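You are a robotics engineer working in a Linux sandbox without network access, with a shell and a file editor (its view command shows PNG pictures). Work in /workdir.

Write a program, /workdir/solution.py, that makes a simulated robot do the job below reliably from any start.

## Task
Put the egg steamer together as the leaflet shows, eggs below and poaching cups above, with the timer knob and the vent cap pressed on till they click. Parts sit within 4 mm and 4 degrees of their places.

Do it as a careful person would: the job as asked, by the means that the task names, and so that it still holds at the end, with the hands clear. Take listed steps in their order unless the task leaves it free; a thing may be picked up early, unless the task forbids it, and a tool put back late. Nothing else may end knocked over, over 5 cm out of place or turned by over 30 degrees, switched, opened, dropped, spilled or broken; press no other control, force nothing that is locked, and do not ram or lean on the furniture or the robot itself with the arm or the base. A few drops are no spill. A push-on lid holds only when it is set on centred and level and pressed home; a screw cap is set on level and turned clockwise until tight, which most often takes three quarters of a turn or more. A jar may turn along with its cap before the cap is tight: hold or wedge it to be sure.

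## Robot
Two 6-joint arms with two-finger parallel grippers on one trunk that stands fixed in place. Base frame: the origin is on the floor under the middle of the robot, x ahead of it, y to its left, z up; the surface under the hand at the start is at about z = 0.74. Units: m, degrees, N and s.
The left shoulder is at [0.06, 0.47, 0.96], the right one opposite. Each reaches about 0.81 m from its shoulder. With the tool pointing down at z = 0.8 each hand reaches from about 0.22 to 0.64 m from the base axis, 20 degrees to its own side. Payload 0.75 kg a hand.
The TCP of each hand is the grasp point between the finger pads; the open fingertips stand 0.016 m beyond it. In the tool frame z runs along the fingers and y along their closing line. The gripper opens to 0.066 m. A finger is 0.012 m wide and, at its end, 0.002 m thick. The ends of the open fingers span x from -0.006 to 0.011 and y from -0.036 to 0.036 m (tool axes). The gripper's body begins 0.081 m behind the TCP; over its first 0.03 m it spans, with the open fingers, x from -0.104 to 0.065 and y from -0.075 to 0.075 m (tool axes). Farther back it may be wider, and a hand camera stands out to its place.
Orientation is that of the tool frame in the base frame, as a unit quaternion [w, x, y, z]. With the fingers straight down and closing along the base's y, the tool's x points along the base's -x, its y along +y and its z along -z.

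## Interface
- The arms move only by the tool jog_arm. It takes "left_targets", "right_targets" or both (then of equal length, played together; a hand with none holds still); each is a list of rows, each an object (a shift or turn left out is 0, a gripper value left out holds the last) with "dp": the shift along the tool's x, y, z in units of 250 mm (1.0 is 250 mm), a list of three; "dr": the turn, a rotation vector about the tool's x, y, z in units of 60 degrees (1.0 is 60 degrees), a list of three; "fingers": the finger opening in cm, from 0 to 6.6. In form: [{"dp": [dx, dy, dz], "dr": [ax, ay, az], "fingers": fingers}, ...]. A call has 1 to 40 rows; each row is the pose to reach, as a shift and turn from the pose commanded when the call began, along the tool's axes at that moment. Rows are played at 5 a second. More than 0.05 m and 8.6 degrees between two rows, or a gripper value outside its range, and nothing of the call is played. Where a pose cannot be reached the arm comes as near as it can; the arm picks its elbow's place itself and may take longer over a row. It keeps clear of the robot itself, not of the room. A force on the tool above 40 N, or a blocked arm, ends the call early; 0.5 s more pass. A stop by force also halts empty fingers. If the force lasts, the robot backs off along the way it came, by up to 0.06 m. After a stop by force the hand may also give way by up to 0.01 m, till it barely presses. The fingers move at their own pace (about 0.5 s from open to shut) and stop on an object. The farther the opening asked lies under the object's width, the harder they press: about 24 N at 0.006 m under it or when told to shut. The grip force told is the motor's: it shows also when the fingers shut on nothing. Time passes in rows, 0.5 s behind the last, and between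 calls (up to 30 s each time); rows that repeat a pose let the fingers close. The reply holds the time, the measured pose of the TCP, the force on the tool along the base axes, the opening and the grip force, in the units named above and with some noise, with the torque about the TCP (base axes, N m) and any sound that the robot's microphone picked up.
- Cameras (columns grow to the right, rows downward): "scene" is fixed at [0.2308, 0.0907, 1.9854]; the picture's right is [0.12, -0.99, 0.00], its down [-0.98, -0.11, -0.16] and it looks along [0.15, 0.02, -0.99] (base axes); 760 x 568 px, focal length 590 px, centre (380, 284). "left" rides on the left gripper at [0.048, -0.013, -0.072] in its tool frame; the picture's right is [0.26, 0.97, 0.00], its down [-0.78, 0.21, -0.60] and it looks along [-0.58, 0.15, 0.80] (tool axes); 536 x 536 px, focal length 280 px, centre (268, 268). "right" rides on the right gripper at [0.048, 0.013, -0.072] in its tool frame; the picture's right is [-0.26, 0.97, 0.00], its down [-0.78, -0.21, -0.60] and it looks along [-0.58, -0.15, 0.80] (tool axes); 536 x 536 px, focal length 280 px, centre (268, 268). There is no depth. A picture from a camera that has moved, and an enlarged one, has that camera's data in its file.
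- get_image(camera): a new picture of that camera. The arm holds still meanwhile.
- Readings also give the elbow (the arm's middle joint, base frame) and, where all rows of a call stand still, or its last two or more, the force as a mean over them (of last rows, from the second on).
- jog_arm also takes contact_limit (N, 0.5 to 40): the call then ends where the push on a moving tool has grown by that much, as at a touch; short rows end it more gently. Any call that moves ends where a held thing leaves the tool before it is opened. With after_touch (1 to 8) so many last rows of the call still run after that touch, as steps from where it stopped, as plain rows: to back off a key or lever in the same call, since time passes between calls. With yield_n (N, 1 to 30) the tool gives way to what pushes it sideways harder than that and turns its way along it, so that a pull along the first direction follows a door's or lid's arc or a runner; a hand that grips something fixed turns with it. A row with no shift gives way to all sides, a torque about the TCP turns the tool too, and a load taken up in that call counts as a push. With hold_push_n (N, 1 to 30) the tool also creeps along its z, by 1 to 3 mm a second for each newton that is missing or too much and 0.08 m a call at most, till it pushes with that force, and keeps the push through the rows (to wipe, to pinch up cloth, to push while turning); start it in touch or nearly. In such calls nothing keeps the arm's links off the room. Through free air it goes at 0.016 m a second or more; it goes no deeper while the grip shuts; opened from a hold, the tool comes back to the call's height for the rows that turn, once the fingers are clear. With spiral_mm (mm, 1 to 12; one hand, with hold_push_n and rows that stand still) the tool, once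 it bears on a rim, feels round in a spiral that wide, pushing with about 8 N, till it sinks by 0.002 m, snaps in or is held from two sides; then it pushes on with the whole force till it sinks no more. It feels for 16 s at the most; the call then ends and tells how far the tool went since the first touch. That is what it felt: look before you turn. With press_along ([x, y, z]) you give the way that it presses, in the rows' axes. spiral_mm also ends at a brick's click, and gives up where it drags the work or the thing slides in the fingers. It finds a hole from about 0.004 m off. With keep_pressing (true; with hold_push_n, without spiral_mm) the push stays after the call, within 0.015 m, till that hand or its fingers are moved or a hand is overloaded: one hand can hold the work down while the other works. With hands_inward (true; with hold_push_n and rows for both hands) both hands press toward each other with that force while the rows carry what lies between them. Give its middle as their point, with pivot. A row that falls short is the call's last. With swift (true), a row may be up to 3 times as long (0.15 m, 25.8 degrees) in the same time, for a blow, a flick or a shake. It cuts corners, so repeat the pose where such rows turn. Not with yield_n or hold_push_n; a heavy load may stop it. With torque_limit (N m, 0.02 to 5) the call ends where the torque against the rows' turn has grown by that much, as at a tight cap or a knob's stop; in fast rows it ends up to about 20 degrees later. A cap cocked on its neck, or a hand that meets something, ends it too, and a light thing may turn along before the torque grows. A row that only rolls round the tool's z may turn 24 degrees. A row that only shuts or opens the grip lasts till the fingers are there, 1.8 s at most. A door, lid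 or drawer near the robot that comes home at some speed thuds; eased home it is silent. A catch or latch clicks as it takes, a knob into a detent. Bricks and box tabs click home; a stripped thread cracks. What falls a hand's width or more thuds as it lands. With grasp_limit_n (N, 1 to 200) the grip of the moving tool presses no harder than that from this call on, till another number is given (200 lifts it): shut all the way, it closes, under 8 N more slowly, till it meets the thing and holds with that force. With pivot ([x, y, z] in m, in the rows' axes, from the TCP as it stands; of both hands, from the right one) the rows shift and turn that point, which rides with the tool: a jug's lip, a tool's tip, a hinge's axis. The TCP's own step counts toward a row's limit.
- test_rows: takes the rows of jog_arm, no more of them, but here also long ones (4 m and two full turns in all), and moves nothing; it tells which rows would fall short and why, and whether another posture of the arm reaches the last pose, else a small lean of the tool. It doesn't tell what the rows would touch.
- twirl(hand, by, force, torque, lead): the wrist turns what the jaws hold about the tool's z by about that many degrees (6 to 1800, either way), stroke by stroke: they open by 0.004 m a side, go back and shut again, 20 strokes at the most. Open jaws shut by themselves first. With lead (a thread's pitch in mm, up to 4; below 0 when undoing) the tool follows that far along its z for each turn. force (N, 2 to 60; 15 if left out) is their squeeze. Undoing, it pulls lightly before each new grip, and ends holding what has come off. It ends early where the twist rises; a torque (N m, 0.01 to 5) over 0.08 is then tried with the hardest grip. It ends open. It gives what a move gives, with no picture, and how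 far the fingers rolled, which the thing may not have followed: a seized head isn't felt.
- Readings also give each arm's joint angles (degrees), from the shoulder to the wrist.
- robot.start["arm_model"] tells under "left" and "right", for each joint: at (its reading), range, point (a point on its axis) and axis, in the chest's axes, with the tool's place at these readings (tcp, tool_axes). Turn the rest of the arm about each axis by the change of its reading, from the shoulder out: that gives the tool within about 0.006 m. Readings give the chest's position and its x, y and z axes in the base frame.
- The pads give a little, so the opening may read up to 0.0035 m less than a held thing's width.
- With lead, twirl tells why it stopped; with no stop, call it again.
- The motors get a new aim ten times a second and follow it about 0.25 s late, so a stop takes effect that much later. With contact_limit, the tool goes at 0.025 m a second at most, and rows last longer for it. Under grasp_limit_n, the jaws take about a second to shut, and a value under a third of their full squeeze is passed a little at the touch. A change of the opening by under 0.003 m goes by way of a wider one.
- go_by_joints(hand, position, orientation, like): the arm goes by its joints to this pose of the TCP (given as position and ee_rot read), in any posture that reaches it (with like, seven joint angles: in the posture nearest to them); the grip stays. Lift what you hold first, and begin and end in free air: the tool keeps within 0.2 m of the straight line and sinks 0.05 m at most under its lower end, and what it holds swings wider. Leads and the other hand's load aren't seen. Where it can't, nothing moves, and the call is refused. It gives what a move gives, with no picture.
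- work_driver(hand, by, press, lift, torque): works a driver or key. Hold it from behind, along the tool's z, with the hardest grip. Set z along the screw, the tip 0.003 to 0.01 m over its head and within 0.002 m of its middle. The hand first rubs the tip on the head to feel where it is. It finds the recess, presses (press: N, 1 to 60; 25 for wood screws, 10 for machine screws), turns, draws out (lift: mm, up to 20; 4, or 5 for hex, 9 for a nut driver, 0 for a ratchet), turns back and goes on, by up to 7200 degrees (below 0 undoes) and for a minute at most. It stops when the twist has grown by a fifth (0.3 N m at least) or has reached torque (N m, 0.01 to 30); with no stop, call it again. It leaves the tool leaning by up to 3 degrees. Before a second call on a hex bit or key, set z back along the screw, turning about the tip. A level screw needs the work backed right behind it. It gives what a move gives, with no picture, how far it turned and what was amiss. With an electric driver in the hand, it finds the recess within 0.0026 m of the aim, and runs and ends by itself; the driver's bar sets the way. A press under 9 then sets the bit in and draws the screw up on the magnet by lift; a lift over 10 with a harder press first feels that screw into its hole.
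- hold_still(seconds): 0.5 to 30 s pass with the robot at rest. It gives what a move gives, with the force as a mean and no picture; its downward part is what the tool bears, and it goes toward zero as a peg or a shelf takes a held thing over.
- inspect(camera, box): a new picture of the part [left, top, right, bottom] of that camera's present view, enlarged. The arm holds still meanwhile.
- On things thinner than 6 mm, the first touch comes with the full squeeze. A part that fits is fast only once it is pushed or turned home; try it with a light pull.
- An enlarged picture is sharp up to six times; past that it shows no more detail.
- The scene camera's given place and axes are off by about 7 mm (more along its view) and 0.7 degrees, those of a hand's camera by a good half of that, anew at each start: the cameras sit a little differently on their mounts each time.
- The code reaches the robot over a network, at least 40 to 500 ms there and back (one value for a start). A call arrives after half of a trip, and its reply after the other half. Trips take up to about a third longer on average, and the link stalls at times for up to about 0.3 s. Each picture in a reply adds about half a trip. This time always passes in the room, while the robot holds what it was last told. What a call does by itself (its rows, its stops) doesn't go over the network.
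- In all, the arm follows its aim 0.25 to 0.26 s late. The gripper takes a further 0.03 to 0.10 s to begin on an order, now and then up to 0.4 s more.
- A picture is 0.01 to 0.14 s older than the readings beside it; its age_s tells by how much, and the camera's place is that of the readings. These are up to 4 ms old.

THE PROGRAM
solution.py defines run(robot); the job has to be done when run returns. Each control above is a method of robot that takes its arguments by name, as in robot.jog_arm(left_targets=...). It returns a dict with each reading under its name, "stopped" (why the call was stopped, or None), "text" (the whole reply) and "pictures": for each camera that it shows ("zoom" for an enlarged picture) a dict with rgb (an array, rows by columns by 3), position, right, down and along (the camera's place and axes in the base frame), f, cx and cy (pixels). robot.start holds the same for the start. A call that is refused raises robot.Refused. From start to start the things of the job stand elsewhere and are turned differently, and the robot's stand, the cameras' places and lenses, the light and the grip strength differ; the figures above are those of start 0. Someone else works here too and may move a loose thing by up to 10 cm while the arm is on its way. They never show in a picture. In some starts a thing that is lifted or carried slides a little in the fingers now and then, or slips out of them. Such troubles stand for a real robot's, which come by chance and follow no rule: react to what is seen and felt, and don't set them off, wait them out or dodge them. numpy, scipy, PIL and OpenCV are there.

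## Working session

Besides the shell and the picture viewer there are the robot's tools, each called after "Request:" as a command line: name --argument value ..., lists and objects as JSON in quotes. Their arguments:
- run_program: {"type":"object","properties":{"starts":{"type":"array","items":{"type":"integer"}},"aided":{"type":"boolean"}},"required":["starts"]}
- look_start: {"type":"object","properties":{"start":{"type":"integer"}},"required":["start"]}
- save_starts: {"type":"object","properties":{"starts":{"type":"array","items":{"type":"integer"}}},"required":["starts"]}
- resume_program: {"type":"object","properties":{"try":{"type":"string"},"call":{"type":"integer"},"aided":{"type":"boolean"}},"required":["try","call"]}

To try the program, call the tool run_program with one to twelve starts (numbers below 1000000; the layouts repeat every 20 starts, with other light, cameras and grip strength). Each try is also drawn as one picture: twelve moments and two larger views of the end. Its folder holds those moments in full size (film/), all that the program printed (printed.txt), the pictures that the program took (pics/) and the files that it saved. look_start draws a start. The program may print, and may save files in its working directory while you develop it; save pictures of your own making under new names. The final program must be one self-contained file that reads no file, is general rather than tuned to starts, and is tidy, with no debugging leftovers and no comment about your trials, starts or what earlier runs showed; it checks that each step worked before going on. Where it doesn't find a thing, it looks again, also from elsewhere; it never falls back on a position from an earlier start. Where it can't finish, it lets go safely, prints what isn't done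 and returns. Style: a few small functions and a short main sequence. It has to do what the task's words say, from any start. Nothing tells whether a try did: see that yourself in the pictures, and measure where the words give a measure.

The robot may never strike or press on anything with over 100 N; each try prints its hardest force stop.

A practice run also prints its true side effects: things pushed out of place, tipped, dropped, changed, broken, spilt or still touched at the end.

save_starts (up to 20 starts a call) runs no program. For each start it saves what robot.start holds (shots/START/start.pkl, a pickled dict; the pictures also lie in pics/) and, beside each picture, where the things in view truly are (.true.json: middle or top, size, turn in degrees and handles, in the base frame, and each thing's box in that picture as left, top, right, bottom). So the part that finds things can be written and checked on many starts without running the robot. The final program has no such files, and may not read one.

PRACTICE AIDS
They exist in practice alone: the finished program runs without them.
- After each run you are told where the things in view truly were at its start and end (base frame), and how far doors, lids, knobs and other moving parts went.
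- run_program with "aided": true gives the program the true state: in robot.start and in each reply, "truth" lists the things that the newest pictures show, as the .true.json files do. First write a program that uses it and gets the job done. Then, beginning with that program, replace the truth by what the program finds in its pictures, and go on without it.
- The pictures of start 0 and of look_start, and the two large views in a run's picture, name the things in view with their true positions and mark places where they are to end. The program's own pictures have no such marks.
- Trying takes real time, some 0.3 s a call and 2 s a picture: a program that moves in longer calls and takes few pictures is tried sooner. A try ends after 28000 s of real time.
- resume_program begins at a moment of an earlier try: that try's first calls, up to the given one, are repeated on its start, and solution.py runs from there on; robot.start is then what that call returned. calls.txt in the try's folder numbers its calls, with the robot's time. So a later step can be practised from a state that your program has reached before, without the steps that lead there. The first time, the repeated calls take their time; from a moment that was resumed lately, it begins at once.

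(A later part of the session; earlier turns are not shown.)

```bash
cd /workdir && cat dev/a_math.py dev/b_shape.py dev/c_parts.py
```

```text
"""Assembles the egg steamer in the leaflet's order. Lengths are in mm, angles in degrees."""
import itertools

import cv2
import numpy as np
from scipy.spatial import ConvexHull
from scipy.spatial.transform import Rotation

# ---------------------------------------------------------------- poses

UP = np.array([0.0, 0.0, 1.0])
norm = np.linalg.norm


def unit(v):
    return v / np.maximum(norm(v, axis=-1, keepdims=True), 1e-9)


def turn(vector):
    """Pose that turns about a rotation vector."""
    pose = np.eye(4)
    pose[:3, :3] = cv2.Rodrigues(np.radians(np.asarray(vector, float)))[0]
    return pose


def shift(*vector):
    pose = np.eye(4)
    pose[:3, 3] = np.ravel(vector)
    return pose


def rot_y(angle):
    return turn([0, angle, 0])


def rot_z(angle):
    return turn([0, 0, angle])


def inv(pose):
    back = np.eye(4)
    back[:3, :3] = pose[:3, :3].T
    back[:3, 3] = -pose[:3, 3] @ pose[:3, :3]
    return back


def apply(pose, points):
    return np.asarray(points) @ pose[:3, :3].T + pose[:3, 3]


def from_twist(twist):
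    """Pose from a shift (first three) and a rotation vector (last three)."""
    return shift(twist[:3]) @ turn(twist[3:])


def to_twist(pose):
    return np.r_[pose[:3, 3], Rotation.from_matrix(pose[:3, :3]).as_rotvec(degrees=True)]


def between(a, b, share):
    step = to_twist(inv(a) @ b)
    return a @ from_twist(step * share)


def angle_between(a, b):
    return np.degrees(np.arctan2(norm(np.cross(a, b)), np.dot(a, b)))


def swing(a, b):
    """Shortest turn that takes direction a to direction b."""
    return turn(unit(np.cross(a, b) + [1e-8, 0, 0]) * angle_between(a, b))


def heading(v):
    return np.degrees(np.arctan2(v[1], v[0]))


def polar(radius, angle, z=0.0):
    a = np.radians(angle)
    return np.stack(np.broadcast_arrays(radius * np.cos(a), radius * np.sin(a), z), -1)


def tilt(pose):
    return angle_between(pose[:3, 2], UP)


# ---------------------------------------------------------------- shapes

class Lathe:
    """Solid of revolution from a closed (radius, height) outline, kept as a distance table."""
    CELL = 0.2
    PAD = 25.0

    def __init__(self, outline, at=(0, 0)):
        outline = np.array(outline, float)
        self.at = np.array(at, float)
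        self.low = np.array([0.0, outline[:, 1].min() - self.PAD])
        self.high = outline.max(0) + self.PAD
        columns, rows = ((self.high - self.low) / self.CELL).astype(int) + 2
        solid = np.zeros((rows, columns), np.uint8)
        cv2.fillPoly(solid, [np.int32((outline - self.low) / self.CELL * 16)], 1, shift=4)
        self.table = self.CELL * (cv2.distanceTransform(1 - solid, cv2.DIST_L2, 0)
                                  - cv2.distanceTransform(solid, cv2.DIST_L2, 0) + solid)

    def __call__(self, p):
        r, z = np.hypot(p[..., 0] - self.at[0], p[..., 1] - self.at[1]), p[..., 2]
        near_r, near_z = np.minimum(r, self.high[0]), np.clip(z, self.low[1], self.high[1])
        row = ((near_z - self.low[1]) / self.CELL + 0.5).astype(int)
        column = (near_r / self.CELL + 0.5).astype(int)
        return self.table[row, column] + np.hypot(r - near_r, z - near_z)


class Block:
    """Convex solid spanned by its corners."""

    def __init__(self, corners):
        self.corners = np.array(corners, float)
        self.planes = np.unique(ConvexHull(self.corners).equations.round(4), axis=0)

    def __call__(self, p):
        return (p @ self.planes[:, :3].T + self.planes[:, 3]).max(-1)


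def box(xs, ys, zs):
    return Block(list(itertools.product(xs, ys, zs)))


def rod(radius, bottom, top, at=(0, 0)):
    return Lathe([(0, bottom), (radius, bottom), (radius, top), (0, top)], at)


# An edge maps the eye's place to rows of: point, tangent, outward direction, colour cue.
# The cue weighs the step in log RGB from the outer to the inner side; it has to come out positive.

ANY = (0, 0, 0)
LIGHTER = (6, 6, 6)
DARKER = (-6, -6, -6)
REDDER = (5, -5, 0)
BLUER = (-8, 0, 8)
GREYER = (-16, 0, 16)
PINKER = (9, -18, 9)
YELLOWER = (-12, 24, -6)


def edge_rows(points, tangents, outward, cue):
    return np.hstack(np.broadcast_arrays(points, tangents, outward, np.array(cue, float)))


def rim(radius, z, cue, out=(1, 0), at=(0, 0)):
    """A level circle; out is its outward direction as (radial, vertical)."""
    angles = np.linspace(0, 360, int(14 * np.sqrt(round(radius))), endpoint=False)
    rows = edge_rows(polar(radius, angles, z) + [at[0], at[1], 0], polar(1, angles + 90),
                     polar(out[0], angles, out[1]), cue)
    return lambda eye: rows


def hole(radius, z, cue, at=(0, 0)):
    return rim(radius, z, cue, (-1, 0), at)


def line(a, b, cue=ANY, out=UP):
    a, b = np.array(a, float), np.array(b, float)
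    count = int(3 * np.sqrt(round(norm(b - a)))) + 1
    rows = edge_rows(a + (np.arange(count)[:, None] + 0.5) / count * (b - a), unit(b - a), out, cue)
    return lambda eye: rows


def flanks(radius, bottom, top, cue, at=(0, 0)):
    """The two contour lines of an upright cylinder."""
    centre = np.array([at[0], at[1], 0.0])

    def edge(eye):
        eye = eye - centre
        if norm(eye[:2]) < 1.02 * radius:
            return np.empty((0, 12))
        angles = heading(eye) + np.degrees(np.arccos(radius / norm(eye[:2]))) * np.array([1, -1])
        return np.vstack([line(centre + polar(radius, a, bottom), centre + polar(radius, a, top),
                               cue, polar(1, a))(eye) for a in angles])
    return edge


def contour(profile, cue, count=120):
    """The outline of a convex solid of revolution."""
    profile = np.array(profile, float)
    cloud = polar(profile[:, :1], np.arange(0, 360, 4), profile[:, 1:]).reshape(-1, 3)
    middle = cloud.mean(0)

    def edge(eye):
        rays = (cloud - eye) @ swing(UP, middle - eye)[:3, :3]
        flat = np.float32(1000 * rays[:, :2] / np.maximum(rays[:, 2:], 1))
        order = cv2.convexHull(flat, returnPoints=False).ravel()
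        order = np.r_[order, order[0]]
        run = np.r_[0, np.cumsum(norm(np.diff(flat[order], axis=0), axis=1))]

        def along(offset):
            stations = (np.arange(count) + offset) % count / count * run[-1]
            return np.stack([np.interp(stations, run, c) for c in cloud[order].T], -1)
        points = along(0)
        return edge_rows(points, unit(unit(along(0.7) - eye) - unit(along(-0.7) - eye)),
                         unit(points - middle), cue)
    return edge


class Shape:
    def __init__(self, solids, edges=(), cuts=(), clear=False):
        self.solids, self.edges, self.cuts, self.clear = solids, edges, cuts, clear

    def distance(self, points):
        gap = self.solids[0](points)
        for solid in self.solids[1:]:
            gap = np.minimum(gap, solid(points))
        for cut in self.cuts:
            gap = np.maximum(gap, -cut(points))
        return gap

    def outline(self, eye):
        return np.vstack([edge(eye) for edge in self.edges])

    def hides(self, points, eye, margin=-0.3):
        """Which of the points this solid hides from the eye."""
        rays, lengths = unit(eye - points), norm(eye - points, axis=1)
        run = np.full(len(points), 0.8)
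        hidden = np.zeros(len(points), bool)
        active = np.arange(0 if self.clear else len(points))
        for step in range(50):
            if not len(active):
                break
            gap = self.distance(points[active] + rays[active] * run[active, None]) - margin
            hidden[active] = gap < 0
            run[active] += np.maximum(gap, 0.6 + 0.02 * step)
            active = active[(gap >= 0) & (run[active] < lengths[active] - 15)]
        return hidden


# ---------------------------------------------------------------- the kit and the hand

TABLE = 740.0
BOARD = 10.0
WELL, SPINDLE = (128, 34), (128, -30)
RACK_HOLES = polar(49.3, 18 + 72 * np.arange(5))[:, :2]
TIER_POCKETS = polar(50, 90 * np.arange(4))[:, :2]
HOLDER_HOLES = [(0, 66 * k) for k in range(-2, 3)]
EGG_SINK = 9.5
ARC = np.linspace(0, np.pi, 41)
EGG_PROFILE = np.c_[21.2 * np.sin(ARC) * (1 + 0.088 * np.cos(ARC)), 28.5 * (1 - np.cos(ARC))]


def frame_lines(xs, ys, z, cue):
    return ([line((x, ys[0], z), (x, ys[1], z), cue, (s, 0, 0)) for x, s in zip(xs, (-1, 1))]
            + [line((xs[0], y, z), (xs[1], y, z), cue, (0, s, 0)) for y, s in zip(ys, (-1, 1))])


def base_shape():
    bowl = Lathe([(0, 3), (91, 3), (91, 65), (86.3, 65), (86.3, 58), (77.7, 58), (77.7, 40.5), (0, 40.5)])
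    edges = [rim(91, 65, LIGHTER), hole(86.3, 65, LIGHTER), hole(77.7, 58, ANY), rim(77.7, 40.5, ANY),
             rim(91, 3, ANY), flanks(91, 3, 65, ANY), hole(19.15, 34, LIGHTER, WELL)]
    edges += frame_lines((68, 162), (-62, 62), 34, LIGHTER)[1:] + frame_lines((68, 162), (-62, 62), 3, ANY)[1:]
    return Shape([bowl, box((80, 162), (-62, 62), (3, 34)), rod(2.7, 30, 44.2, SPINDLE)], edges,
                 [rod(19.15, 22, 40, WELL)])


def handle_edges(foot, head, top):
    return [flanks(5.8, foot, head, ANY), contour([(8.6, head), (8.6, top - 1.2), (7.4, top)], ANY, 60)]


def rack_shape():
    body = Lathe([(0, 13), (74.9, 13), (74.9, 17), (5.8, 17), (5.8, 49.4), (8.6, 49.4), (8.6, 62), (0, 62)])
    edges = [contour([(74.9, 13), (74.9, 17)], ANY, 160)] + handle_edges(17, 49.4, 62)
    edges += [hole(16.6, z, ANY, at) for at in RACK_HOLES for z in (13, 17)]
    return Shape([body], edges, [rod(16.6, 5, 25, at) for at in RACK_HOLES])


def tier_shape():
    body = Lathe([(0, 0), (80.7, 0), (80.7, 7), (91, 7), (91, 18), (86.2, 18), (86.2, 11), (78.5, 11),
                  (78.5, 17), (5.8, 17), (5.8, 42), (8.6, 42), (8.6, 56), (0, 56)])
    edges = [rim(91, 18, LIGHTER), hole(86.2, 18, LIGHTER), rim(78.5, 17, LIGHTER), rim(91, 7, ANY)]
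    edges += handle_edges(17, 42, 56) + [hole(21.3, 17, LIGHTER, at) for at in TIER_POCKETS]
    return Shape([body], edges, [rod(21.3, 7, 25, at) for at in TIER_POCKETS])


def ring_shape():
    edges = [rim(r, z, GREYER, (0, out)) for r in (82, 85) for z, out in ((0, -1), (60, 1))]
    return Shape([Lathe([(82, 0), (85, 0), (85, 60), (82, 60)])], edges + [flanks(85, 0, 60, GREYER)], clear=True)


def lid_shape():
    def dome(radius, top):
        return [(radius, 0), *np.c_[radius * np.cos(ARC[:19]), 30.3 + (top - 30.3) * np.sin(ARC[:19])]]
    body = Lathe(dome(85, 68) + [(15.7, 67), (15.7, 85), (6.2, 85), (6.2, 93), (0, 93), (0, 64)] + dome(82, 64)[::-1])
    edges = [contour(dome(85, 68), GREYER, 200), rim(81.6, 0, GREYER, (0, -1)),
             contour([(15.7, 66.8), (15.7, 85)], ANY), contour([(6.2, 85), (6.2, 92), (5.2, 93)], ANY, 40)]
    return Shape([body], edges, clear=True)


def vessel_shape(foot, lip, height, cue):
    body = Lathe([(0, 0), (foot, 0), (lip, height), (lip - 1.5, height), (foot - 1.5, 2), (0, 2)])
    return Shape([body], [contour([(foot, 0), (lip, height)], cue, 150), rim(lip, height, LIGHTER),
                          hole(lip - 1.5, height, LIGHTER), rim(foot - 1.6, 2, ANY)])


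def button_shape(radius, height, cue):
    profile = [(radius, 0), (radius, height - 1.2), (radius - 1.2, height)]
    return Shape([Lathe([(0, 0), *profile, (0, height)])], [contour(profile, cue)])


def tray_shape():
    edges = frame_lines((-31, 31), (-165, 165), 22, ANY) + frame_lines((-100, 31), (-272.5, 165.5), BOARD, ANY)
    return Shape([box((-31, 31), (-165, 165), (0, 22)), box((-100, 31), (-272.5, 165.5), (0, BOARD))],
                 edges + [hole(16.6, 22, LIGHTER, at) for at in HOLDER_HOLES],
                 [rod(16.6, BOARD, 30, at) for at in HOLDER_HOLES])


SHAPES = {
    "base": base_shape(), "rack": rack_shape(), "tier": tier_shape(), "ring": ring_shape(), "lid": lid_shape(),
    "beaker": vessel_shape(18, 20, 60, BLUER), "cup": vessel_shape(19.7, 24, 30, REDDER),
    "knob": button_shape(17.2, 20, ANY), "cap": button_shape(14, 16, REDDER),
    "egg": Shape([Lathe(EGG_PROFILE)], [contour(EGG_PROFILE, ANY)]), "tray": tray_shape(),
    "board": Shape([box((-194, 194), (-99, 99), (0, BOARD))], frame_lines((-194, 194), (-99, 99), BOARD, LIGHTER)),
}
MIDDLE = {"base": 50, "rack": 20, "tier": 17, "ring": 30, "lid": 45, "beaker": 30, "cup": 15, "knob": 10,
          "cap": 8, "egg": 28, "tray": 15, "board": 10}

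FINGER_TIP = 15.5
FINGER_SLANT = 0.085
FINGER_SECTIONS = ((FINGER_TIP, -2.3, 8.2, 2), (-40, -22.5, 20, 24), (-54, -28, 28, 26.5), (-73, -21, 21, 26.5))


def finger_corners(side, opening):
    return [(x, side * (opening / 2 + y), z) for z, x0, x1, back in FINGER_SECTIONS
            for x in (x0, x1) for y in (FINGER_SLANT * (FINGER_TIP - z), back)]


def fingers_shape(opening):
    return Shape([Block(finger_corners(side, opening)) for side in (-1, 1)])
```

```bash
cd /workdir && cat dev/d_vision.py dev/e_arm.py
```

```text
# ---------------------------------------------------------------- fitting shapes to pictures

class View:
    """A picture with its camera. blockers are (shape, pose) pairs that may stand in the way."""

    def __init__(self, picture):
        left, _, right = np.linalg.svd(np.c_[picture["right"], picture["down"], picture["along"]])
        self.told = shift(1000 * np.array(picture["position"]))
        self.told[:3, :3] = left @ right
        self.pose = self.told
        self.focal = picture["f"]
        self.centre = np.array([picture["cx"], picture["cy"]]) - 0.5
        self.rgb = cv2.GaussianBlur(np.float32(picture["rgb"]), (0, 0), 0.8) + 8
        self.size = np.array(self.rgb.shape[1::-1])
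        self.blockers = []
        self.slack = 0.3

    def project(self, points):
        local = apply(inv(self.pose), points)
        return self.centre + self.focal * local[..., :2] / np.maximum(local[..., 2:], 1)

    def ray(self, pixel):
        return self.pose[:3, :3] @ np.r_[(pixel - self.centre) / self.focal, 1]

    def on_level(self, pixel, z):
        ray = self.ray(pixel)
        return self.pose[:3, 3] + ray * (z - self.pose[2, 3]) / ray[2]

    def scale(self, point):
        """Pixels per mm at a point."""
        return self.focal / max(apply(inv(self.pose), point)[2], 20)

    def holds(self, pixels, border=3):
        return ((pixels > border) & (pixels < self.size - 1 - border)).all(-1)

    def colours(self, pixels):
        pixels = np.float32(pixels)
        return cv2.remap(self.rgb, pixels[..., 0], pixels[..., 1], cv2.INTER_LINEAR,
                         borderMode=cv2.BORDER_REPLICATE)

    def visible(self, shape, pose, rows=None):
        eye = apply(inv(pose), self.pose[:3, 3])
        rows = shape.outline(eye) if rows is None else rows
        rows = rows[self.holds(self.project(apply(pose, rows[:, :3])))]
        rows = rows[~shape.hides(rows[:, :3], eye)]
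        for other, place in self.blockers:
            into = inv(place) @ pose
            rows = rows[~other.hides(apply(into, rows[:, :3]), apply(into, eye), 1.0)]
        return rows

    def normals(self, rows, pose):
        """Pixels and outward picture normals of edge rows."""
        points = apply(pose, rows[:, :3])
        pixels = self.project(points)
        tangents = unit(self.project(points + 0.05 * rows[:, 3:6] @ pose[:3, :3].T) - pixels)
        outward = self.project(points + 0.05 * rows[:, 6:9] @ pose[:3, :3].T) - pixels
        normals = tangents[:, ::-1] * [1, -1]
        return pixels, normals * np.where((normals * outward).sum(1) < 0, -1, 1)[:, None]

    def match(self, rows, pose, reach):
        """For each edge row: its normal, the offset of the likeliest edge, and that edge's weight."""
        pixels, normals = self.normals(rows, pose)
        steps = np.arange(-reach - 3, reach + 4)
        probes = pixels[:, None] + normals[:, None] * steps[:, None]
        aside = normals[:, None, ::-1] * [1, -1]
        profile = sum(self.colours(probes + k * aside) for k in (-1.7, 0, 1.7)) / 3
        root, log = 10 * np.sqrt(profile), np.log(profile)
        slope = norm(root[:, 3:-1] - root[:, 1:-3], axis=2)
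        strength = edge_strength(slope, log[:, :-4] - log[:, 4:], rows[:, None, 9:12])
        before, here, after = slope[:, :-2], slope[:, 1:-1], slope[:, 2:]
        strength = np.where((here > before) & (here >= after), strength[:, 1:-1], 0)
        offsets = steps[3:-3] + 0.5 * (before - after) / np.minimum(before - 2 * here + after, -1e-6)
        best = np.arange(len(rows)), (strength * np.exp(-(steps[3:-3] / reach) ** 2)).argmax(1)
        return normals, np.clip(offsets[best], -reach - 1, reach + 1), strength[best]

    def jacobian(self, points, normals, pivot):
        """Motion along the normals for a shift and a turn (about pivot) of the points."""
        local = apply(inv(self.pose), points)
        pull = np.c_[normals, -(normals * local[:, :2]).sum(1) / local[:, 2]] * self.focal / local[:, 2:]
        pull = pull @ self.pose[:3, :3].T
        return np.c_[pull, np.radians(np.cross(points - pivot, pull))]


def edge_strength(slope, step, cue):
    agrees = np.where(np.any(cue, axis=-1), np.clip((step * cue).sum(-1), 0, 1), 1)
    return agrees * slope / (slope + 5)


def moved(pose, twist, pivot):
    return shift(pivot + twist[:3]) @ turn(twist[3:]) @ shift(-pivot) @ pose


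class Fit:
    """Fits a part's edges to views. spread is the prior's sigma: shift along and turn about x, y, z."""

    def __init__(self, kind, pose, views, spread):
        self.kind, self.shape, self.views = kind, SHAPES[kind], views
        self.pose = self.prior = pose
        self.spread = np.array(spread, float)
        self.drifts = np.zeros((len(views), 3))
        self.scores = np.zeros(len(views))
        self.counts = np.zeros(len(views))
        self.information = np.zeros((6, 6))

    @property
    def middle(self):
        return apply(self.pose, [0, 0, MIDDLE[self.kind]])

    @property
    def score(self):
        return self.scores.mean()

    def departure(self):
        before = apply(self.prior, [0, 0, MIDDLE[self.kind]])
        return np.r_[self.middle - before, to_twist(self.pose @ inv(self.prior))[3:]]

    def step(self, outlines, reach):
        size = 6 + self.drifts.size
        normal, pull = np.zeros((size, size)), np.zeros(size)
        for i, (view, rows) in enumerate(zip(self.views, outlines)):
            self.counts[i] = len(rows)
            if len(rows) < 8:
                self.scores[i] = 0
                continue
            pose = shift(self.drifts[i]) @ self.pose
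            normals, offsets, strength = view.match(rows, pose, reach)
            noise = np.hypot(0.5, 0.1 * view.scale(self.middle))
            self.scores[i] = np.sum(strength * np.exp(-0.5 * (offsets / noise) ** 2)) / (len(rows) + 10)
            weights = strength / (1 + (offsets / max(0.4 * reach, 1.5 * noise)) ** 2) ** 2 / noise ** 2
            rates = view.jacobian(apply(pose, rows[:, :3]), normals, self.middle)
            rates = np.c_[rates, rates[:, :3]]
            slots = np.r_[0:6, 6 + 3 * i:9 + 3 * i]
            normal[np.ix_(slots, slots)] += rates.T @ (rates * weights[:, None])
            pull[slots] += rates.T @ (weights * offsets)
        self.information = normal[:6, :6]
        stiffness = 1 / np.r_[self.spread, np.repeat([view.slack for view in self.views], 3)] ** 2
        damping = np.r_[np.full(6, 0.004), np.zeros(size - 6)]
        change = np.linalg.solve(normal + np.diag(stiffness + damping),
                                 pull - stiffness * np.r_[self.departure(), self.drifts.ravel()])
        self.pose = moved(self.pose, change[:6], self.middle)
        self.drifts += change[6:].reshape(-1, 3)

    def refine(self, *reaches):
        for reach in reaches:
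            outlines = [view.visible(self.shape, self.pose) for view in self.views]
            self.step(outlines, reach)
            self.step(outlines, reach)
        return self

    def branch(self, pose):
        other = Fit(self.kind, self.prior, self.views, self.spread)
        other.pose = pose
        return other

    def slides(self, radius, count):
        """The likeliest shifts across the first view, within radius: (score, pose) pairs."""
        view = self.views[0]
        rows = view.visible(self.shape, self.pose)
        if len(rows) < 8:
            return [(0, self.pose)]
        rows = rows[::len(rows) // 110 + 1]
        pixels, normals = view.normals(rows, self.pose)
        pitch = max(1.5, radius * view.scale(self.middle) / 16)
        axis = pitch * np.arange(-16, 17)
        axis = axis[np.abs(axis) < radius * view.scale(self.middle) + pitch]
        grid = np.stack(np.meshgrid(axis, axis), -1).reshape(-1, 1, 2)
        inner, outer = (view.colours(pixels + grid + s * (0.5 * pitch + 0.7) * normals) for s in (-1, 1))
        slope = 10 * norm(np.sqrt(inner) - np.sqrt(outer), axis=2)
        votes = edge_strength(slope, np.log(inner / outer), rows[:, 9:12]).mean(1).reshape(len(axis), -1)
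        votes = np.where(votes >= cv2.dilate(votes, np.ones((3, 3))), votes, 0).ravel()
        centre, found = view.project(self.middle), []
        for best in np.argsort(-votes)[:count]:
            offset = (view.ray(centre + grid[best, 0]) - view.ray(centre)) * view.focal / view.scale(self.middle)
            ray, weights = unit(view.ray(centre + grid[best, 0])), 1 / self.spread[:3] ** 2
            offset -= ray * ((weights * ray) @ offset) / ((weights * ray) @ ray)
            found.append((votes[best], shift(offset) @ self.pose))
        return found

    def search(self, radius, count=3):
        """The best fit within radius of the present pose."""
        reach = int(np.clip(0.3 * radius * self.views[0].scale(self.middle), 4, 12))
        poses = [self.pose] + [pose for _, pose in self.slides(radius, count)]
        return best_of([self.branch(pose).refine(reach, reach // 2 + 1, 2) for pose in poses]).refine(3, 2)


def best_of(fits):
    return max(fits, key=lambda fit: fit.score)


# ---------------------------------------------------------------- the arms

UPPER_ARM, FOREARM, HAND = np.array([60.0, 0, 300]), 300.0, 199.7
JOINT_AXES = (2, 1, 1, 2, 1, 2)
LINK_WEIGHTS = ((1, 7.7, (20, 0, 240)), (2, 3.1, (0, 0, 105)), (3, 4.0, (0, 0, -49)), (4, 1.1, (0, 0, 47)),
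                (5, 6.9, (-10, 0, -105)))
GIVE = np.array([0.3, 0.17, 0.107, 0.5, 0.5, 0.5])  # degrees per N m
FRICTION = np.array([0.26, 0.17, 0.5, 0.18, 0.15, 0.33])  # degrees of command that do not move a joint
LOAD_FRICTION = np.array([0, 0.073, 0, 0, 0, 0])
OPEN = 66.0
# Sigmas of an arm's errors: joint zeros, pose of its foot, pose of its camera, bending under weight.
ERROR_SPREAD = np.array([1.5, 1, 1, 3, 3, 3, 4, 4, 2, 0.2, 0.2, 0.01, 4, 4, 4, 0.5, 0.5, 0.5, 0.03, 0.05, 0.3, 0.3])


class Setback(Exception):
    """A step did not go as planned."""


class Arm:
    """One arm: its kinematics, its calibration, and moves that make up for sag and friction."""

    def __init__(self, robot, side):
        self.robot, self.side = robot, side
        model = robot.start["arm_model"][side]
        self.foot = shift(1000 * (np.array(robot.start["chest position"]) + model["point"][1]))
        self.outward = np.sign(self.foot[1, 3])
        self.signs = np.array([-self.outward, 1, 1, -self.outward, 1, -self.outward])
        self.errors = np.zeros(len(ERROR_SPREAD))
        self.command = None
        self.way = np.zeros(6)
        self.trim = np.zeros((3, 6))
        self.read(robot.start)
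        self.mount = inv(self.links(self.joints)[-1]) @ View(robot.start["pictures"][side]).told

    def links(self, q):
        steps = (self.foot @ rot_z(q[0]), rot_y(q[1]), shift(UPPER_ARM) @ rot_y(q[2]),
                 shift(0, 0, FOREARM) @ rot_z(q[3]), rot_y(q[4]), rot_z(q[5]) @ shift(0, 0, HAND))
        return list(itertools.accumulate(steps, np.matmul))

    def rates(self, q, point=(0, 0, 0)):
        """Shift and turn of a point of the hand for one degree of each joint."""
        links = np.array(self.links(q))
        axes = links[np.arange(6), :3, JOINT_AXES]
        return np.c_[np.radians(np.cross(axes, apply(links[-1], point) - links[:, :3, 3])), axes].T

    def weight_torques(self, q):
        links = np.array(self.links(q))
        axes = links[np.arange(6), :3, JOINT_AXES]
        torques = np.zeros(6)
        for link, weight, centre in LINK_WEIGHTS:
            lever = apply(links[link], centre) - links[:, :3, 3]
            torques[:link + 1] += weight * (lever[:, 0] * axes[:, 1] - lever[:, 1] * axes[:, 0])[:link + 1] / 1000
        return torques

    def deviation(self, q, errors):
        return errors[:6] + np.r_[0, errors[18:], 0] * self.weight_torques(q)

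    def stand(self, errors):
        return self.foot @ from_twist(errors[6:12])

    def tool(self, q=None, errors=None):
        """The true pose of the tool at these joint readings."""
        q, errors = self.joints if q is None else q, self.errors if errors is None else errors
        return self.stand(errors) @ inv(self.foot) @ self.links(q + self.deviation(q, errors))[-1]

    def lens(self, errors=None):
        """The camera's pose in the tool frame."""
        return self.mount @ from_twist((self.errors if errors is None else errors)[12:18])

    def postures(self, poses):
        """Joint readings for many tool poses, bending aside; the elbow is NaN out of reach."""
        poses = inv(self.stand(self.errors)) @ poses
        wrist = poses[..., :3, 3] - HAND * poses[..., :3, 2]
        out, upper, crook = np.hypot(wrist[..., 0], wrist[..., 1]), norm(UPPER_ARM), np.arctan2(*UPPER_ARM[::2])
        cosine = (out ** 2 + wrist[..., 2] ** 2 - upper ** 2 - FOREARM ** 2) / (2 * upper * FOREARM)
        bend = np.arccos(np.clip(cosine, -1, 1))
        lean = np.arctan2(out, wrist[..., 2]) - np.arctan2(FOREARM * np.sin(bend), upper + FOREARM * np.cos(bend))
        waist, pitch = np.arctan2(wrist[..., 1], wrist[..., 0]), lean + bend
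        ahead, left = polar(1, np.degrees(waist)), polar(1, np.degrees(waist) + 90)
        sine, cos = np.sin(pitch)[..., None], np.cos(pitch)[..., None]
        hand = np.stack([ahead * cos - UP * sine, left, ahead * sine + UP * cos], -2) @ poses[..., :3, :3]
        return np.degrees(np.stack([
            waist, lean - crook, np.where(cosine > 1, np.nan, bend + crook),
            np.arctan2(hand[..., 1, 2], hand[..., 0, 2]), np.arccos(np.clip(hand[..., 2, 2], -1, 1)),
            np.arctan2(hand[..., 2, 1], -hand[..., 2, 0])], -1)) - self.errors[:6]

    def posture(self, pose):
        q = self.postures(pose)
        if not within_limits(q, 0):
            raise Setback("a pose is out of reach")
        return q + self.errors[:6] - self.deviation(q, self.errors)

    def read(self, reply):
        """Takes a reply's readings; the pose sharpens the rounded joint angles."""
        q = np.delete(reply[self.side + "_joint angles"], 2) * self.signs
        told = shift(1000 * np.array(reply[self.side + "_position"]))
        told[:3, :3] = Rotation.from_quat(np.roll(reply[self.side + "_ee_rot"], -1)).as_matrix()
        own = self.links(q)[-1]
        weights = np.repeat([0.25, 0.75], 3)
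        miss = weights * np.r_[(told - own)[:3, 3], to_twist(told @ inv(own))[3:]]
        rates = weights[:, None] * self.rates(q)
        self.joints = q + np.linalg.solve(rates.T @ rates + np.eye(6), rates.T @ miss)
        self.opening = 1000 * reply[self.side + "_gripper_width"]
        self.reply = reply

    def go_by_joints(self, q):
        """A free move that also makes the commanded pose known again."""
        pose = self.links(q)[-1]
        self.command = None
        self.read(self.robot.go_by_joints(
            hand=self.side, position=(pose[:3, 3] / 1000).tolist(), like=np.insert(q * self.signs, 2, 0).tolist(),
            orientation=np.roll(Rotation.from_matrix(pose[:3, :3]).as_quat(), 1).tolist()))
        self.command = q

    def send(self, commands, opening=None, **options):
        """Plays joint commands as rows."""
        poses, last = [self.links(self.command)[-1]], self.command
        joints = [last]
        for q in commands:
            step = to_twist(inv(poses[-1]) @ self.links(q)[-1])
            count = int(max(norm(step[:3]) / 47, norm(step[3:]) / 8.3)) + 1
            joints += [last + (q - last) * (k + 1) / count for k in range(count)]
            poses += [self.links(j)[-1] for j in joints[-count:]]
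            last = q
        for first in range(0, len(poses) - 1, 40):
            twists = [to_twist(inv(poses[first]) @ pose) for pose in poses[first + 1:first + 41]]
            rows = [{"dp": (t[:3] / 250).tolist(), "dr": (t[3:] / 60).tolist()} for t in twists]
            if opening is not None:
                rows[0]["fingers"] = float(np.clip(opening, 0, OPEN)) / 10
            self.read(self.robot.jog_arm(**{self.side + "_targets": rows}, **options))
            self.command = joints[first + len(rows)]
            if self.reply["stopped"]:
                self.command = self.joints + self.lead(self.joints, np.zeros(6))
                raise Setback(self.reply["stopped"])

    def lead(self, q, way):
        """How far the command has to lie ahead of joints that move this way (-1, 0 or 1 each)."""
        torques = self.weight_torques(q)
        trim = np.where(way == 0, (self.trim[1] + self.trim[-1]) / 2, self.trim[way.astype(int), np.arange(6)])
        return way * (FRICTION + LOAD_FRICTION * np.abs(torques)) - GIVE * torques + trim

    def follow(self, path, opening=None, rest=0, free=True):
        """Moves through joint postures. A move through free air also tunes the lead."""
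        commands, last, way = [], self.joints, np.zeros(6)
        for q in path:
            moving = np.abs(q - last) > 0.02
            way = np.where(moving, np.sign(q - last), way)
            last = np.where(moving, q, last)
            commands.append(q + self.lead(q, way))
        self.way = way
        self.send(commands + commands[-1:] * rest, opening)
        if free:
            miss = np.clip(path[-1] - self.joints, -0.5, 0.5)
            self.trim[way.astype(int), np.arange(6)] += 0.5 * miss
            self.trim = np.clip(self.trim, -0.8, 0.8)

    def straight(self, pose, pace=20):
        """Joint postures along a straight line, easing in and out."""
        start = self.tool()
        step = to_twist(inv(start) @ pose)
        count = int(1.5 * max(norm(step[:3]) / pace, norm(step[3:]) / 6)) + 1
        return [self.posture(between(start, pose, share)) for share in eased(count)]

    def glide(self, pose, pace=20, **options):
        self.follow(self.straight(pose, pace), **options)

    def settle(self, pose, point=(0, 0, 0), across=0.5, height=1.0, angle=0.4):
        """Corrects until a point of the hand is where it would be at this tool pose."""
        for _ in range(7):
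            miss = apply(pose, point) - apply(self.tool(), point)
            askew = to_twist(pose @ inv(self.tool()))[3:]
            if norm(miss[:2]) < across and abs(miss[2]) < height and norm(askew) < angle:
                break
            weights = 1 / np.array([across, across, height, angle, angle, angle])
            rates, wanted = weights[:, None] * self.rates(self.joints, point), weights * np.r_[miss, askew]
            self.follow([self.joints + sparse_step(rates, wanted)])

    def grip(self, opening, force=None):
        self.send([self.command] * 2, opening, **({"grasp_limit_n": force} if force else {}))


def eased(count):
    return (1 - np.cos(np.pi * np.arange(1, count + 1) / count)) / 2


def within_limits(q, margin=1.0):
    low = np.array([-150, -60, 19, -170, 8, -172]) + margin * np.array([0, 0, 6, 50, 8, 5])
    high = np.array([150, 69.5, 160, 170, 124, 172]) - margin * np.array([0, 1.5, 0, 50, 3, 5])
    return ((q > low) & (q < high)).all(-1)


def sparse_step(rates, wanted):
    """A joint step toward wanted that stirs few joints, as each one lands a little off."""
    def attempt(joints):
        used = rates[:, joints]
        step = np.zeros(6)
        step[joints] = np.linalg.solve(used.T @ used + 0.3 * np.eye(len(joints)), used.T @ wanted)
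        return norm(rates @ step - wanted) ** 2 + 0.3 * step @ step + 0.03 ** 2 * np.sum(used ** 2) + 0.03 * len(joints), step
    choices = [list(c) for n in range(1, 7) for c in itertools.combinations(range(6), n)]
    return min(map(attempt, choices), key=lambda tried: tried[0])[1]
```

```bash
cd /workdir && cat dev/x4.py
```

```text
import pickle,time
np.set_printoptions(precision=1,suppress=True,linewidth=200)
CAL={'left':([-1.263, 0.186, -0.16, 3.199, -2.615, 0.162, -7.934, 0.828, 0.123],[49.869, -11.999, -77.682, -31.146, -23.848, 72.434]),'right':([-0.491, -0.085, -0.092, 1.561, -0.059, -0.517, -0.63, -2.025, -0.18],[48.521, 12.577, -70.368, -25.231, -33.942, 100.55])}
OUT=open('out.txt','w');LOG=[]
def say(*a): print(*a,file=OUT,flush=True)
def run(robot):
    A={s:Arm(robot,s) for s in CAL}
    for s,a in A.items():
        a.errors[:9]=CAL[s][0];a.errors[12:18]=to_twist(inv(a.mount)@from_twist(CAL[s][1]));a.go_by_joints(a.joints)
    def jm(a,q):
        n=int(1.5*max(abs(q-a.joints)/[5,4,6,8,8,8]))+1;a.follow([a.joints+(q-a.joints)*t for t in eased(n)])
    def park(a): jm(a,np.array([30*a.outward,0,80,0,95,0.]))
    for a in A.values(): park(a)
    st=dict(base=shift(513,27.5,740)@rot_z(-90))
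    def shot(a,box=None):
        r=robot.get_image(camera=a.side) if box is None else robot.inspect(camera=a.side,box=[float(b) for b in np.clip(box,0,535)])
        p,=r['pictures'].values();v=View(p);v.pose=a.tool()@a.lens();v.blockers=[(fingers_shape(a.opening),a.tool())];v.slack=.01;v.truth=r['truth']
        LOG.append(dict(pic={k:x for k,x in p.items() if k!='rgb'},cam=a.side,pose=v.pose,tool=a.tool(),opening=a.opening,truth=r['truth'],q=a.joints));return v
    def tr(v,name,c):
        T=[t for t in v.truth if name in t['name'] and (name!='egg' or 'rack' not in t['name'])]
        if not T: return ''
        t=min(T,key=lambda t:norm(np.array(t['centre'])*1000-c));return f"truth {np.array(t['centre'])*1000} tilt {t['tilt']} yaw {t['yaw']}"
    def look(a,kind,T,spread,rad,tag,search=6):
        X=apply(inv(a.tool()@a.lens()),apply(T,[0,0,MIDDLE[kind]]));u=268+279.8*X[:2]/X[2];s=279.8*(rad+12)/X[2]*1.15
        v=shot(a,None if s>230 else [u[0]-s,u[1]-s,u[0]+s,u[1]+s]);t0=time.time()
        f=Fit(kind,T,[v],spread).search(search);LOG[-1].update(kind=kind,fit=f.pose,prior=T,tag=tag)
        say(f'  #{len(LOG)-1} {tag} score {f.score:.2f} dep',f.departure(),'mid',f.middle,f'tilt {tilt(f.pose):.1f}',tr(v,kind,f.middle));return f.pose
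    def do(side,kind,T,rad,h,width,lean,target,force=None,press=3,daz=0,off=0,roll=0,yaw=None):
        a=A[side];say(kind,side,'lean',lean)
        def tool(c,az): return shift(c)@rot_z(az)@shift(0,off,0)@rot_y(180-lean)@rot_z(roll)@shift(-2.5,0,-5)
        c=apply(T,[0,0,h]);az=heading(c-a.foot[:3,3])+daz;G=tool(c,az);op=min(66,width+20)
        jm(a,a.posture(shift(0,0,90)@G@shift(0,0,-40)));a.glide(G@shift(0,0,-40),opening=66,rest=1)
        T=look(a,kind,T,[4,4,2,1,1,3],rad,'pre');G=tool(apply(T,[0,0,h]),az)
        a.glide(G,10,opening=op);e=to_twist(inv(G)@a.tool());n=a.reply['time'];a.settle(G,across=.8,height=1.2,angle=.6);say('  arrive',e,'settled',to_twist(inv(G)@a.tool()),round(a.reply['time']-n,1))
        a.grip(0,force or 200);say('  grip',round(a.opening,1),a.reply[side+'_finger_force'])
        H=inv(a.tool())@T;a.glide(shift(0,0,max(70,apply(st['base']@target,[0,0,0])[2]+70-T[2,3]))@a.tool(),rest=1)
        P=st['base']@target
        def aim():
            P=st['base']@target
            if yaw is None: P=P@rot_z(heading(P[:3,3]-a.foot[:3,3])+daz-heading(-(P@inv(H)@rot_z(-roll))[:3,0]))
            else: P=min((P@rot_z(k) for k in range(0,360,yaw)),key=lambda P:abs((heading(P[:3,3]-a.foot[:3,3])-heading(-(P@inv(H)@rot_z(-roll))[:3,0])+180)%360-180))
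            return P@inv(H)
        jm(a,a.posture(shift(0,0,70)@aim()));a.glide(shift(0,0,28)@aim(),rest=1)
        Hn=look(a,kind,a.tool()@H,[3,3,3,5,5,5],rad,'held');H=inv(a.tool())@Hn;say('  in hand',apply(H,[0,0,h]),H[:3,2]*57.3,round(a.opening,1))
        v=shot(a);v.blockers.append((SHAPES[kind],Hn));f=Fit('base',st['base'],[v],[1.5,1.5,1,.1,.1,.3]).search(4);say(f'  base {f.score:.2f}',f.departure())
        b0=st['base'];st['base']=f.pose;G=aim();st['base']=b0
        a.glide(shift(0,0,14)@G,8);n=a.reply['time'];a.settle(shift(0,0,14)@G,H[:3,3]);say('  hover',(a.tool()@H-shift(0,0,14)@G@H)[:3,3],round(a.reply['time']-n,1))
        a.glide(shift(0,0,-2)@G,4,free=False);say('  down',(a.tool()@H-G@H)[:3,3],a.reply[side+'_contact_force'])
        c0=a.command
        for F in range(5,press+1,5):
            a.send([c0+GIVE*(a.rates(a.joints,H[:3,3])[:3].T@[0,0,-F])*57.3/1000]);say('  press',F,(a.tool()@H-G@H)[:3,3],a.reply[side+'_contact_force'],[l for l in a.reply['text'].split('\n') if not l.startswith(('left','right','chest','time'))])
            if 'click' in a.reply['text']: break
        if press>=5: a.send([c0])
        a.grip(min(66,width+12));a.glide(shift(0,0,10)@a.tool()@shift(0,0,-40),10,rest=1)
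        look(a,kind,G@H,[3,3,5,4,4,4],rad,'placed');say('   target mid',apply(G@H,[0,0,MIDDLE[kind]]))
        a.glide(shift(0,0,60)@a.tool()@shift(0,0,-20))
    J=[('right','beaker',shift(376,-120,750),36,40,40,20,shift(128,34,22)),
       ('right','knob',shift(449.4,-176,740),22,14,34.4,20,shift(128,-30,34),None,35),
       ('left','rack',shift(341,357,750)@rot_z(20),80,52,17,35,shift(0,0,40.5),None,3,0,0,0,72),
       ('left','egg',shift(560,170,740),30,29,42,35,shift(*RACK_HOLES[2],48),12),
       ('right','egg',shift(372,7,752.5),30,29,42,30,shift(*RACK_HOLES[4],48+22)@rot_y(10)@shift(0,0,-22),25),
       ('left','ring',shift(580,311,750),90,48,3,30,shift(0,0,58),None,3,-20,-83.5),
       ('right','tier',shift(367,-330,750)@rot_z(-90),95,46,17,35,shift(0,0,111),None,3,0,0,0,90),
       ('left','cup',shift(304,205,750),30,24,46,30,shift(-50,0,118)),
       ('right','lid',shift(563,-330,750),95,80,31,35,shift(0,0,122)),
       ('right','cap',shift(521,-212,740),18,13,28,35,shift(0,0,207),None,35)]
    last='right'
    for j in J:
        if j[0]!=last: park(A[last]);last=j[0]
        try: do(*j)
        except Setback as e:
            say('SETBACK',e);a=A[last];a.grip(66);a.glide(shift(0,0,60)@a.tool()@shift(0,0,-40))
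        pickle.dump(LOG,open('log.pkl','wb'))
    park(A[last])
```

Request:
run_program --starts '[10]' --aided true

```text
start 10: the program ran to its end; ended at 275 s after 164 calls; force stops 0; side effects: none; picture: runs/006_start10/film.png
truly, at the start (base frame, m): steamer base middle [0.513, -0.008, 0.772], turned -90.0 degrees; egg rack middle [0.341, 0.357, 0.781], turned 20.0 degrees; brown egg middle [0.56, 0.17, 0.768], turned -156.0 degrees; brown egg middle [0.425, 0.162, 0.765], turned -40.0 degrees; brown egg middle [0.659, 0.039, 0.768], turned 174.0 degrees; brown egg middle [0.372, 0.007, 0.781], turned -90.0 degrees; brown egg middle [0.314, -0.219, 0.77], turned 16.0 degrees; steam ring middle [0.58, 0.311, 0.78], turned 6.0 degrees; poaching tier middle [0.367, -0.33, 0.778], turned -90.0 degrees; poaching cup middle [0.304, 0.205, 0.765], turned -90.0 degrees; poaching cup middle [0.304, 0.127, 0.765], turned -90.0 degrees; poaching cup middle [0.278, 0.034, 0.765], turned 112.0 degrees; poaching cup middle [0.261, -0.046, 0.762], turned -61.0 degrees; domed lid middle [0.563, -0.33, 0.796], turned -90.0 degrees; water beaker middle [0.376, -0.12, 0.78], turned 175.0 degrees; vent cap middle [0.521, -0.212, 0.748], turned 7.0 degrees
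truly, at the end (base frame, m): steamer base middle [0.513, -0.008, 0.772], turned -90.0 degrees; egg rack middle [0.341, 0.357, 0.781], turned 20.0 degrees; brown egg middle [0.525, 0.084, 0.807], turned -172.0 degrees; brown egg middle [0.424, 0.163, 0.765], turned -40.0 degrees; brown egg middle [0.659, 0.039, 0.768], turned 174.0 degrees; brown egg middle [0.477, -0.014, 0.802], turned -89.0 degrees; brown egg middle [0.314, -0.219, 0.77], turned 16.0 degrees; steam ring middle [0.513, 0.027, 0.828], turned -18.0 degrees; poaching tier middle [0.367, -0.33, 0.778], turned -90.0 degrees; poaching cup middle [0.304, 0.205, 0.765], turned -90.0 degrees; poaching cup middle [0.304, 0.127, 0.765], turned -90.0 degrees; poaching cup middle [0.277, 0.034, 0.765], turned 112.0 degrees; poaching cup middle [0.259, -0.045, 0.762], turned -60.0 degrees; domed lid middle [0.562, -0.328, 0.796], turned -90.0 degrees; water beaker middle [0.547, -0.1, 0.792], turned 165.0 degrees; vent cap middle [0.521, -0.212, 0.748], turned 7.0 degrees
```

```bash
cd /workdir && cat runs/006_start10/out.txt
```

```text
beaker right lean 20
  #0 pre score 0.55 dep [ 2.1  0.  -0.7  0.5 -0.4 -5.5] mid [ 378.1 -120.   779.3] tilt 0.6 truth [ 376. -120.  780.] tilt 0 yaw 175.0
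  arrive [-0.4  0.  -0.2 -0.1 -0.1  0.1] settled [-0.4  0.  -0.2 -0.1 -0.1  0.1] 0.0
  grip 36.9 25.6
  #1 held score 0.38 dep [ 0.1  0.3  0.1  0.1  0.3 -3.5] mid [ 547.2 -101.4  820.4] tilt 0.3 truth [ 545. -101.  821.] tilt 1 yaw 165.0
  in hand [ 2.9 -0.2  4.8] [-19.3   0.1 -54. ] 36.9
  base 0.68 [ 0.8 -0.4  0.4 -0.   0.  -0.1]
  hover [ 0.7 -0.2  0.3] 5.9
  down [ 1.7  1.2 -1. ] [1.1, 0.3, 3.1]
  #3 placed score 0.48 dep [ 0.6  0.8 -0.9  0.1 -0.1 -1. ] mid [ 548.3 -100.1  791.5] tilt 0.1 truth [ 547. -100.  792.] tilt 0 yaw 165.0
   target mid [ 547.7 -101.   792.5]
knob right lean 20
  #4 pre score 0.64 dep [-0.6 -1.   2.7 -0.8  0.  -1. ] mid [ 448.8 -177.   752.7] tilt 0.8 
  arrive [-2.3  0.1 -0.2  0.  -0.3 -0.1] settled [-0.   0.8 -0.  -0.2  0.1  0.1] 1.7
  grip 34.7 26.1
  #5 held score 0.65 dep [ 0.  -0.1 -0.8 -0.4  1.1 -1.7] mid [ 483.3 -100.4  810.4] tilt 1.2 
  in hand [2.2 0.4 5.8] [-20.8  -0.1 -53.4] 34.7
  base 0.64 [ 0.7 -0.6  0.1  0.1  0.1 -0. ]
  hover [2.  1.6 1. ] 6.0
  down [ 4.5  4.  11.3] [-2.0, -2.6, 11.6]
  press 5 [ 5.2  4.5 10.3] [1.2, -0.4, 13.7] []
  press 10 [5.3 5.1 8.9] [2.7, 2.2, 13.4] []
  press 15 [5.3 5.4 6.3] [5.5, 4.7, 13.1] []
  press 20 [4.8 5.4 4.8] [2.8, 3.4, 17.1] []
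  press 25 [ 2.7  3.1 -1.5] [6.5, 5.1, 17.9] []
  press 30 [ 2.7  3.2 -1.5] [4.5, 3.2, 19.5] []
  press 35 [ 2.7  3.1 -1.6] [6.0, 4.6, 22.5] []
  #7 placed score 0.19 dep [ 2.2  2.6  5.1 -0.7 -0.4 -0. ] mid [485.8 -98.4 789.1] tilt 0.7 
   target mid [ 483.6 -101.1  784. ]
rack left lean 35
SETBACK a pose is out of reach
egg left lean 35
  #8 pre score 0.66 dep [ 0.3  0.8  0.3 -0.1 -0.6  0.3] mid [560.3 170.8 768.3] tilt 0.6 truth [560. 170. 768.] tilt 0 yaw -156.0
  arrive [-5.7 -8.8 -3.1  0.5 -0.8  0.8] settled [-5.8 -7.6 -2.3  0.4 -0.9  1.2] 5.9
  grip 39.1 12.1
  #9 held score 0.68 dep [-0.9 -1.7 -0.9  1.5 -1.3  0.2] mid [528.1  81.9 832.1] tilt 2.2 truth [528.  82. 833.] tilt 2 yaw -165.0
  in hand [6.3 0.1 7.2] [-32.8  -2.2 -46.9] 39.1
  base 0.63 [-0.2  0.5 -0.4 -0.1  0.   0. ]
  hover [ 0.6 -0.1  1.2] 5.8
  down [-3.2  1.5 -5.9] [-0.5, -1.7, 1.3]
  #11 placed score 0.14 dep [-3.  -2.9 -3.1  0.8  1.2 -0.7] mid [525.   72.  812.4] tilt 1.4 truth [525.  84. 807.] tilt 17 yaw -172.0
   target mid [528.1  74.9 815.5]
egg right lean 30
  #12 pre score 0.59 dep [ 0.2 -1.3  0.1  0.9 -0.8 -0.7] mid [372.2   5.7 780.6] tilt 1.2 truth [372.   7. 781.] tilt 0 yaw -90.0
  arrive [ 0.4 -1.7 -0.  -0.1  0.   0.2] settled [-0.7  0.1 -0.  -0.1 -0.3 -0. ] 1.7
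  grip 40.0 26.2
  #13 held score 0.61 dep [ 0.8  1.1 -0.9 -3.6  3.4  0.6] mid [472.4  -2.  841.6] tilt 7.3 truth [471.  -2. 842.] tilt 9 yaw -93.0
  in hand [ 2.3 -0.1  6.7] [-32.   -0.1 -47.5] 40.0
  base 0.68 [ 0.6 -0.3  0.  -0.   0.   0.1]
  hover [-1.4 -0.9 -0.9] 5.9
  down [-1.8 -1.3 -4.5] [-0.4, -0.2, 1.1]
  #15 placed score 0.10 dep [ 4.6 -3.9  3.6  2.8 -2.8 -0.4] mid [478.3  -6.8 819.5] tilt 13.1 truth [473. -15. 805.] tilt 47 yaw -96.0
   target mid [473.8  -2.9 816. ]
ring left lean 30
  #16 pre score 0.12 dep [ 0.3  6.8 -0.4  0.6  0.3  0. ] mid [580.3 317.8 779.6] tilt 0.6 truth [578. 321. 780.] tilt 0 yaw 12.0
  arrive [-2.4 -0.3  0.4  0.1 -0.4  0.3] settled [-0.2 -0.5  0.1  0.2 -0.  -0. ] 0.9
  grip 2.8 26.7
  #17 held score 0.24 dep [ 1.  -0.9 -1.6 -0.4  0.3  0. ] mid [513.   28.1 852.2] tilt 0.6 truth [513.  29. 853.] tilt 1 yaw -18.0
  in hand [ 2.1 83.3  7.5] [-29.1   0.2 -49.4] 2.8
  base 0.66 [-0.5  0.1  0.1 -0.  -0.  -0.1]
  hover [-0.1 -0.   0.9] 3.6
  down [ 0.5 -0.9 -0.5] [1.2, -1.2, 1.8]
  #19 placed score 0.19 dep [ 0.7 -0.6 -0.4  0.1  0.2  1.2] mid [513.2  27.1 827.7] tilt 0.2 truth [513.  27. 828.] tilt 0 yaw -18.0
   target mid [512.5  27.7 828.1]
tier right lean 35
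SETBACK a pose is out of reach
cup left lean 30
SETBACK a pose is out of reach
lid right lean 35
  #20 pre score 0.37 dep [ 1.2 -1.1  0.7  0.1 -1.2 -0.2] mid [ 564.2 -331.1  795.7] tilt 1.2 truth [ 563. -330.  796.] tilt 0 yaw -90.0
  arrive [-1.9 -0.5 -0.8 -0.1 -0.3 -0.1] settled [-0.   0.6  0.4 -0.1  0.2 -0.2] 0.8
  grip 31.0 25.7
SETBACK a pose is out of reach
cap right lean 35
SETBACK a pose is out of reach
```

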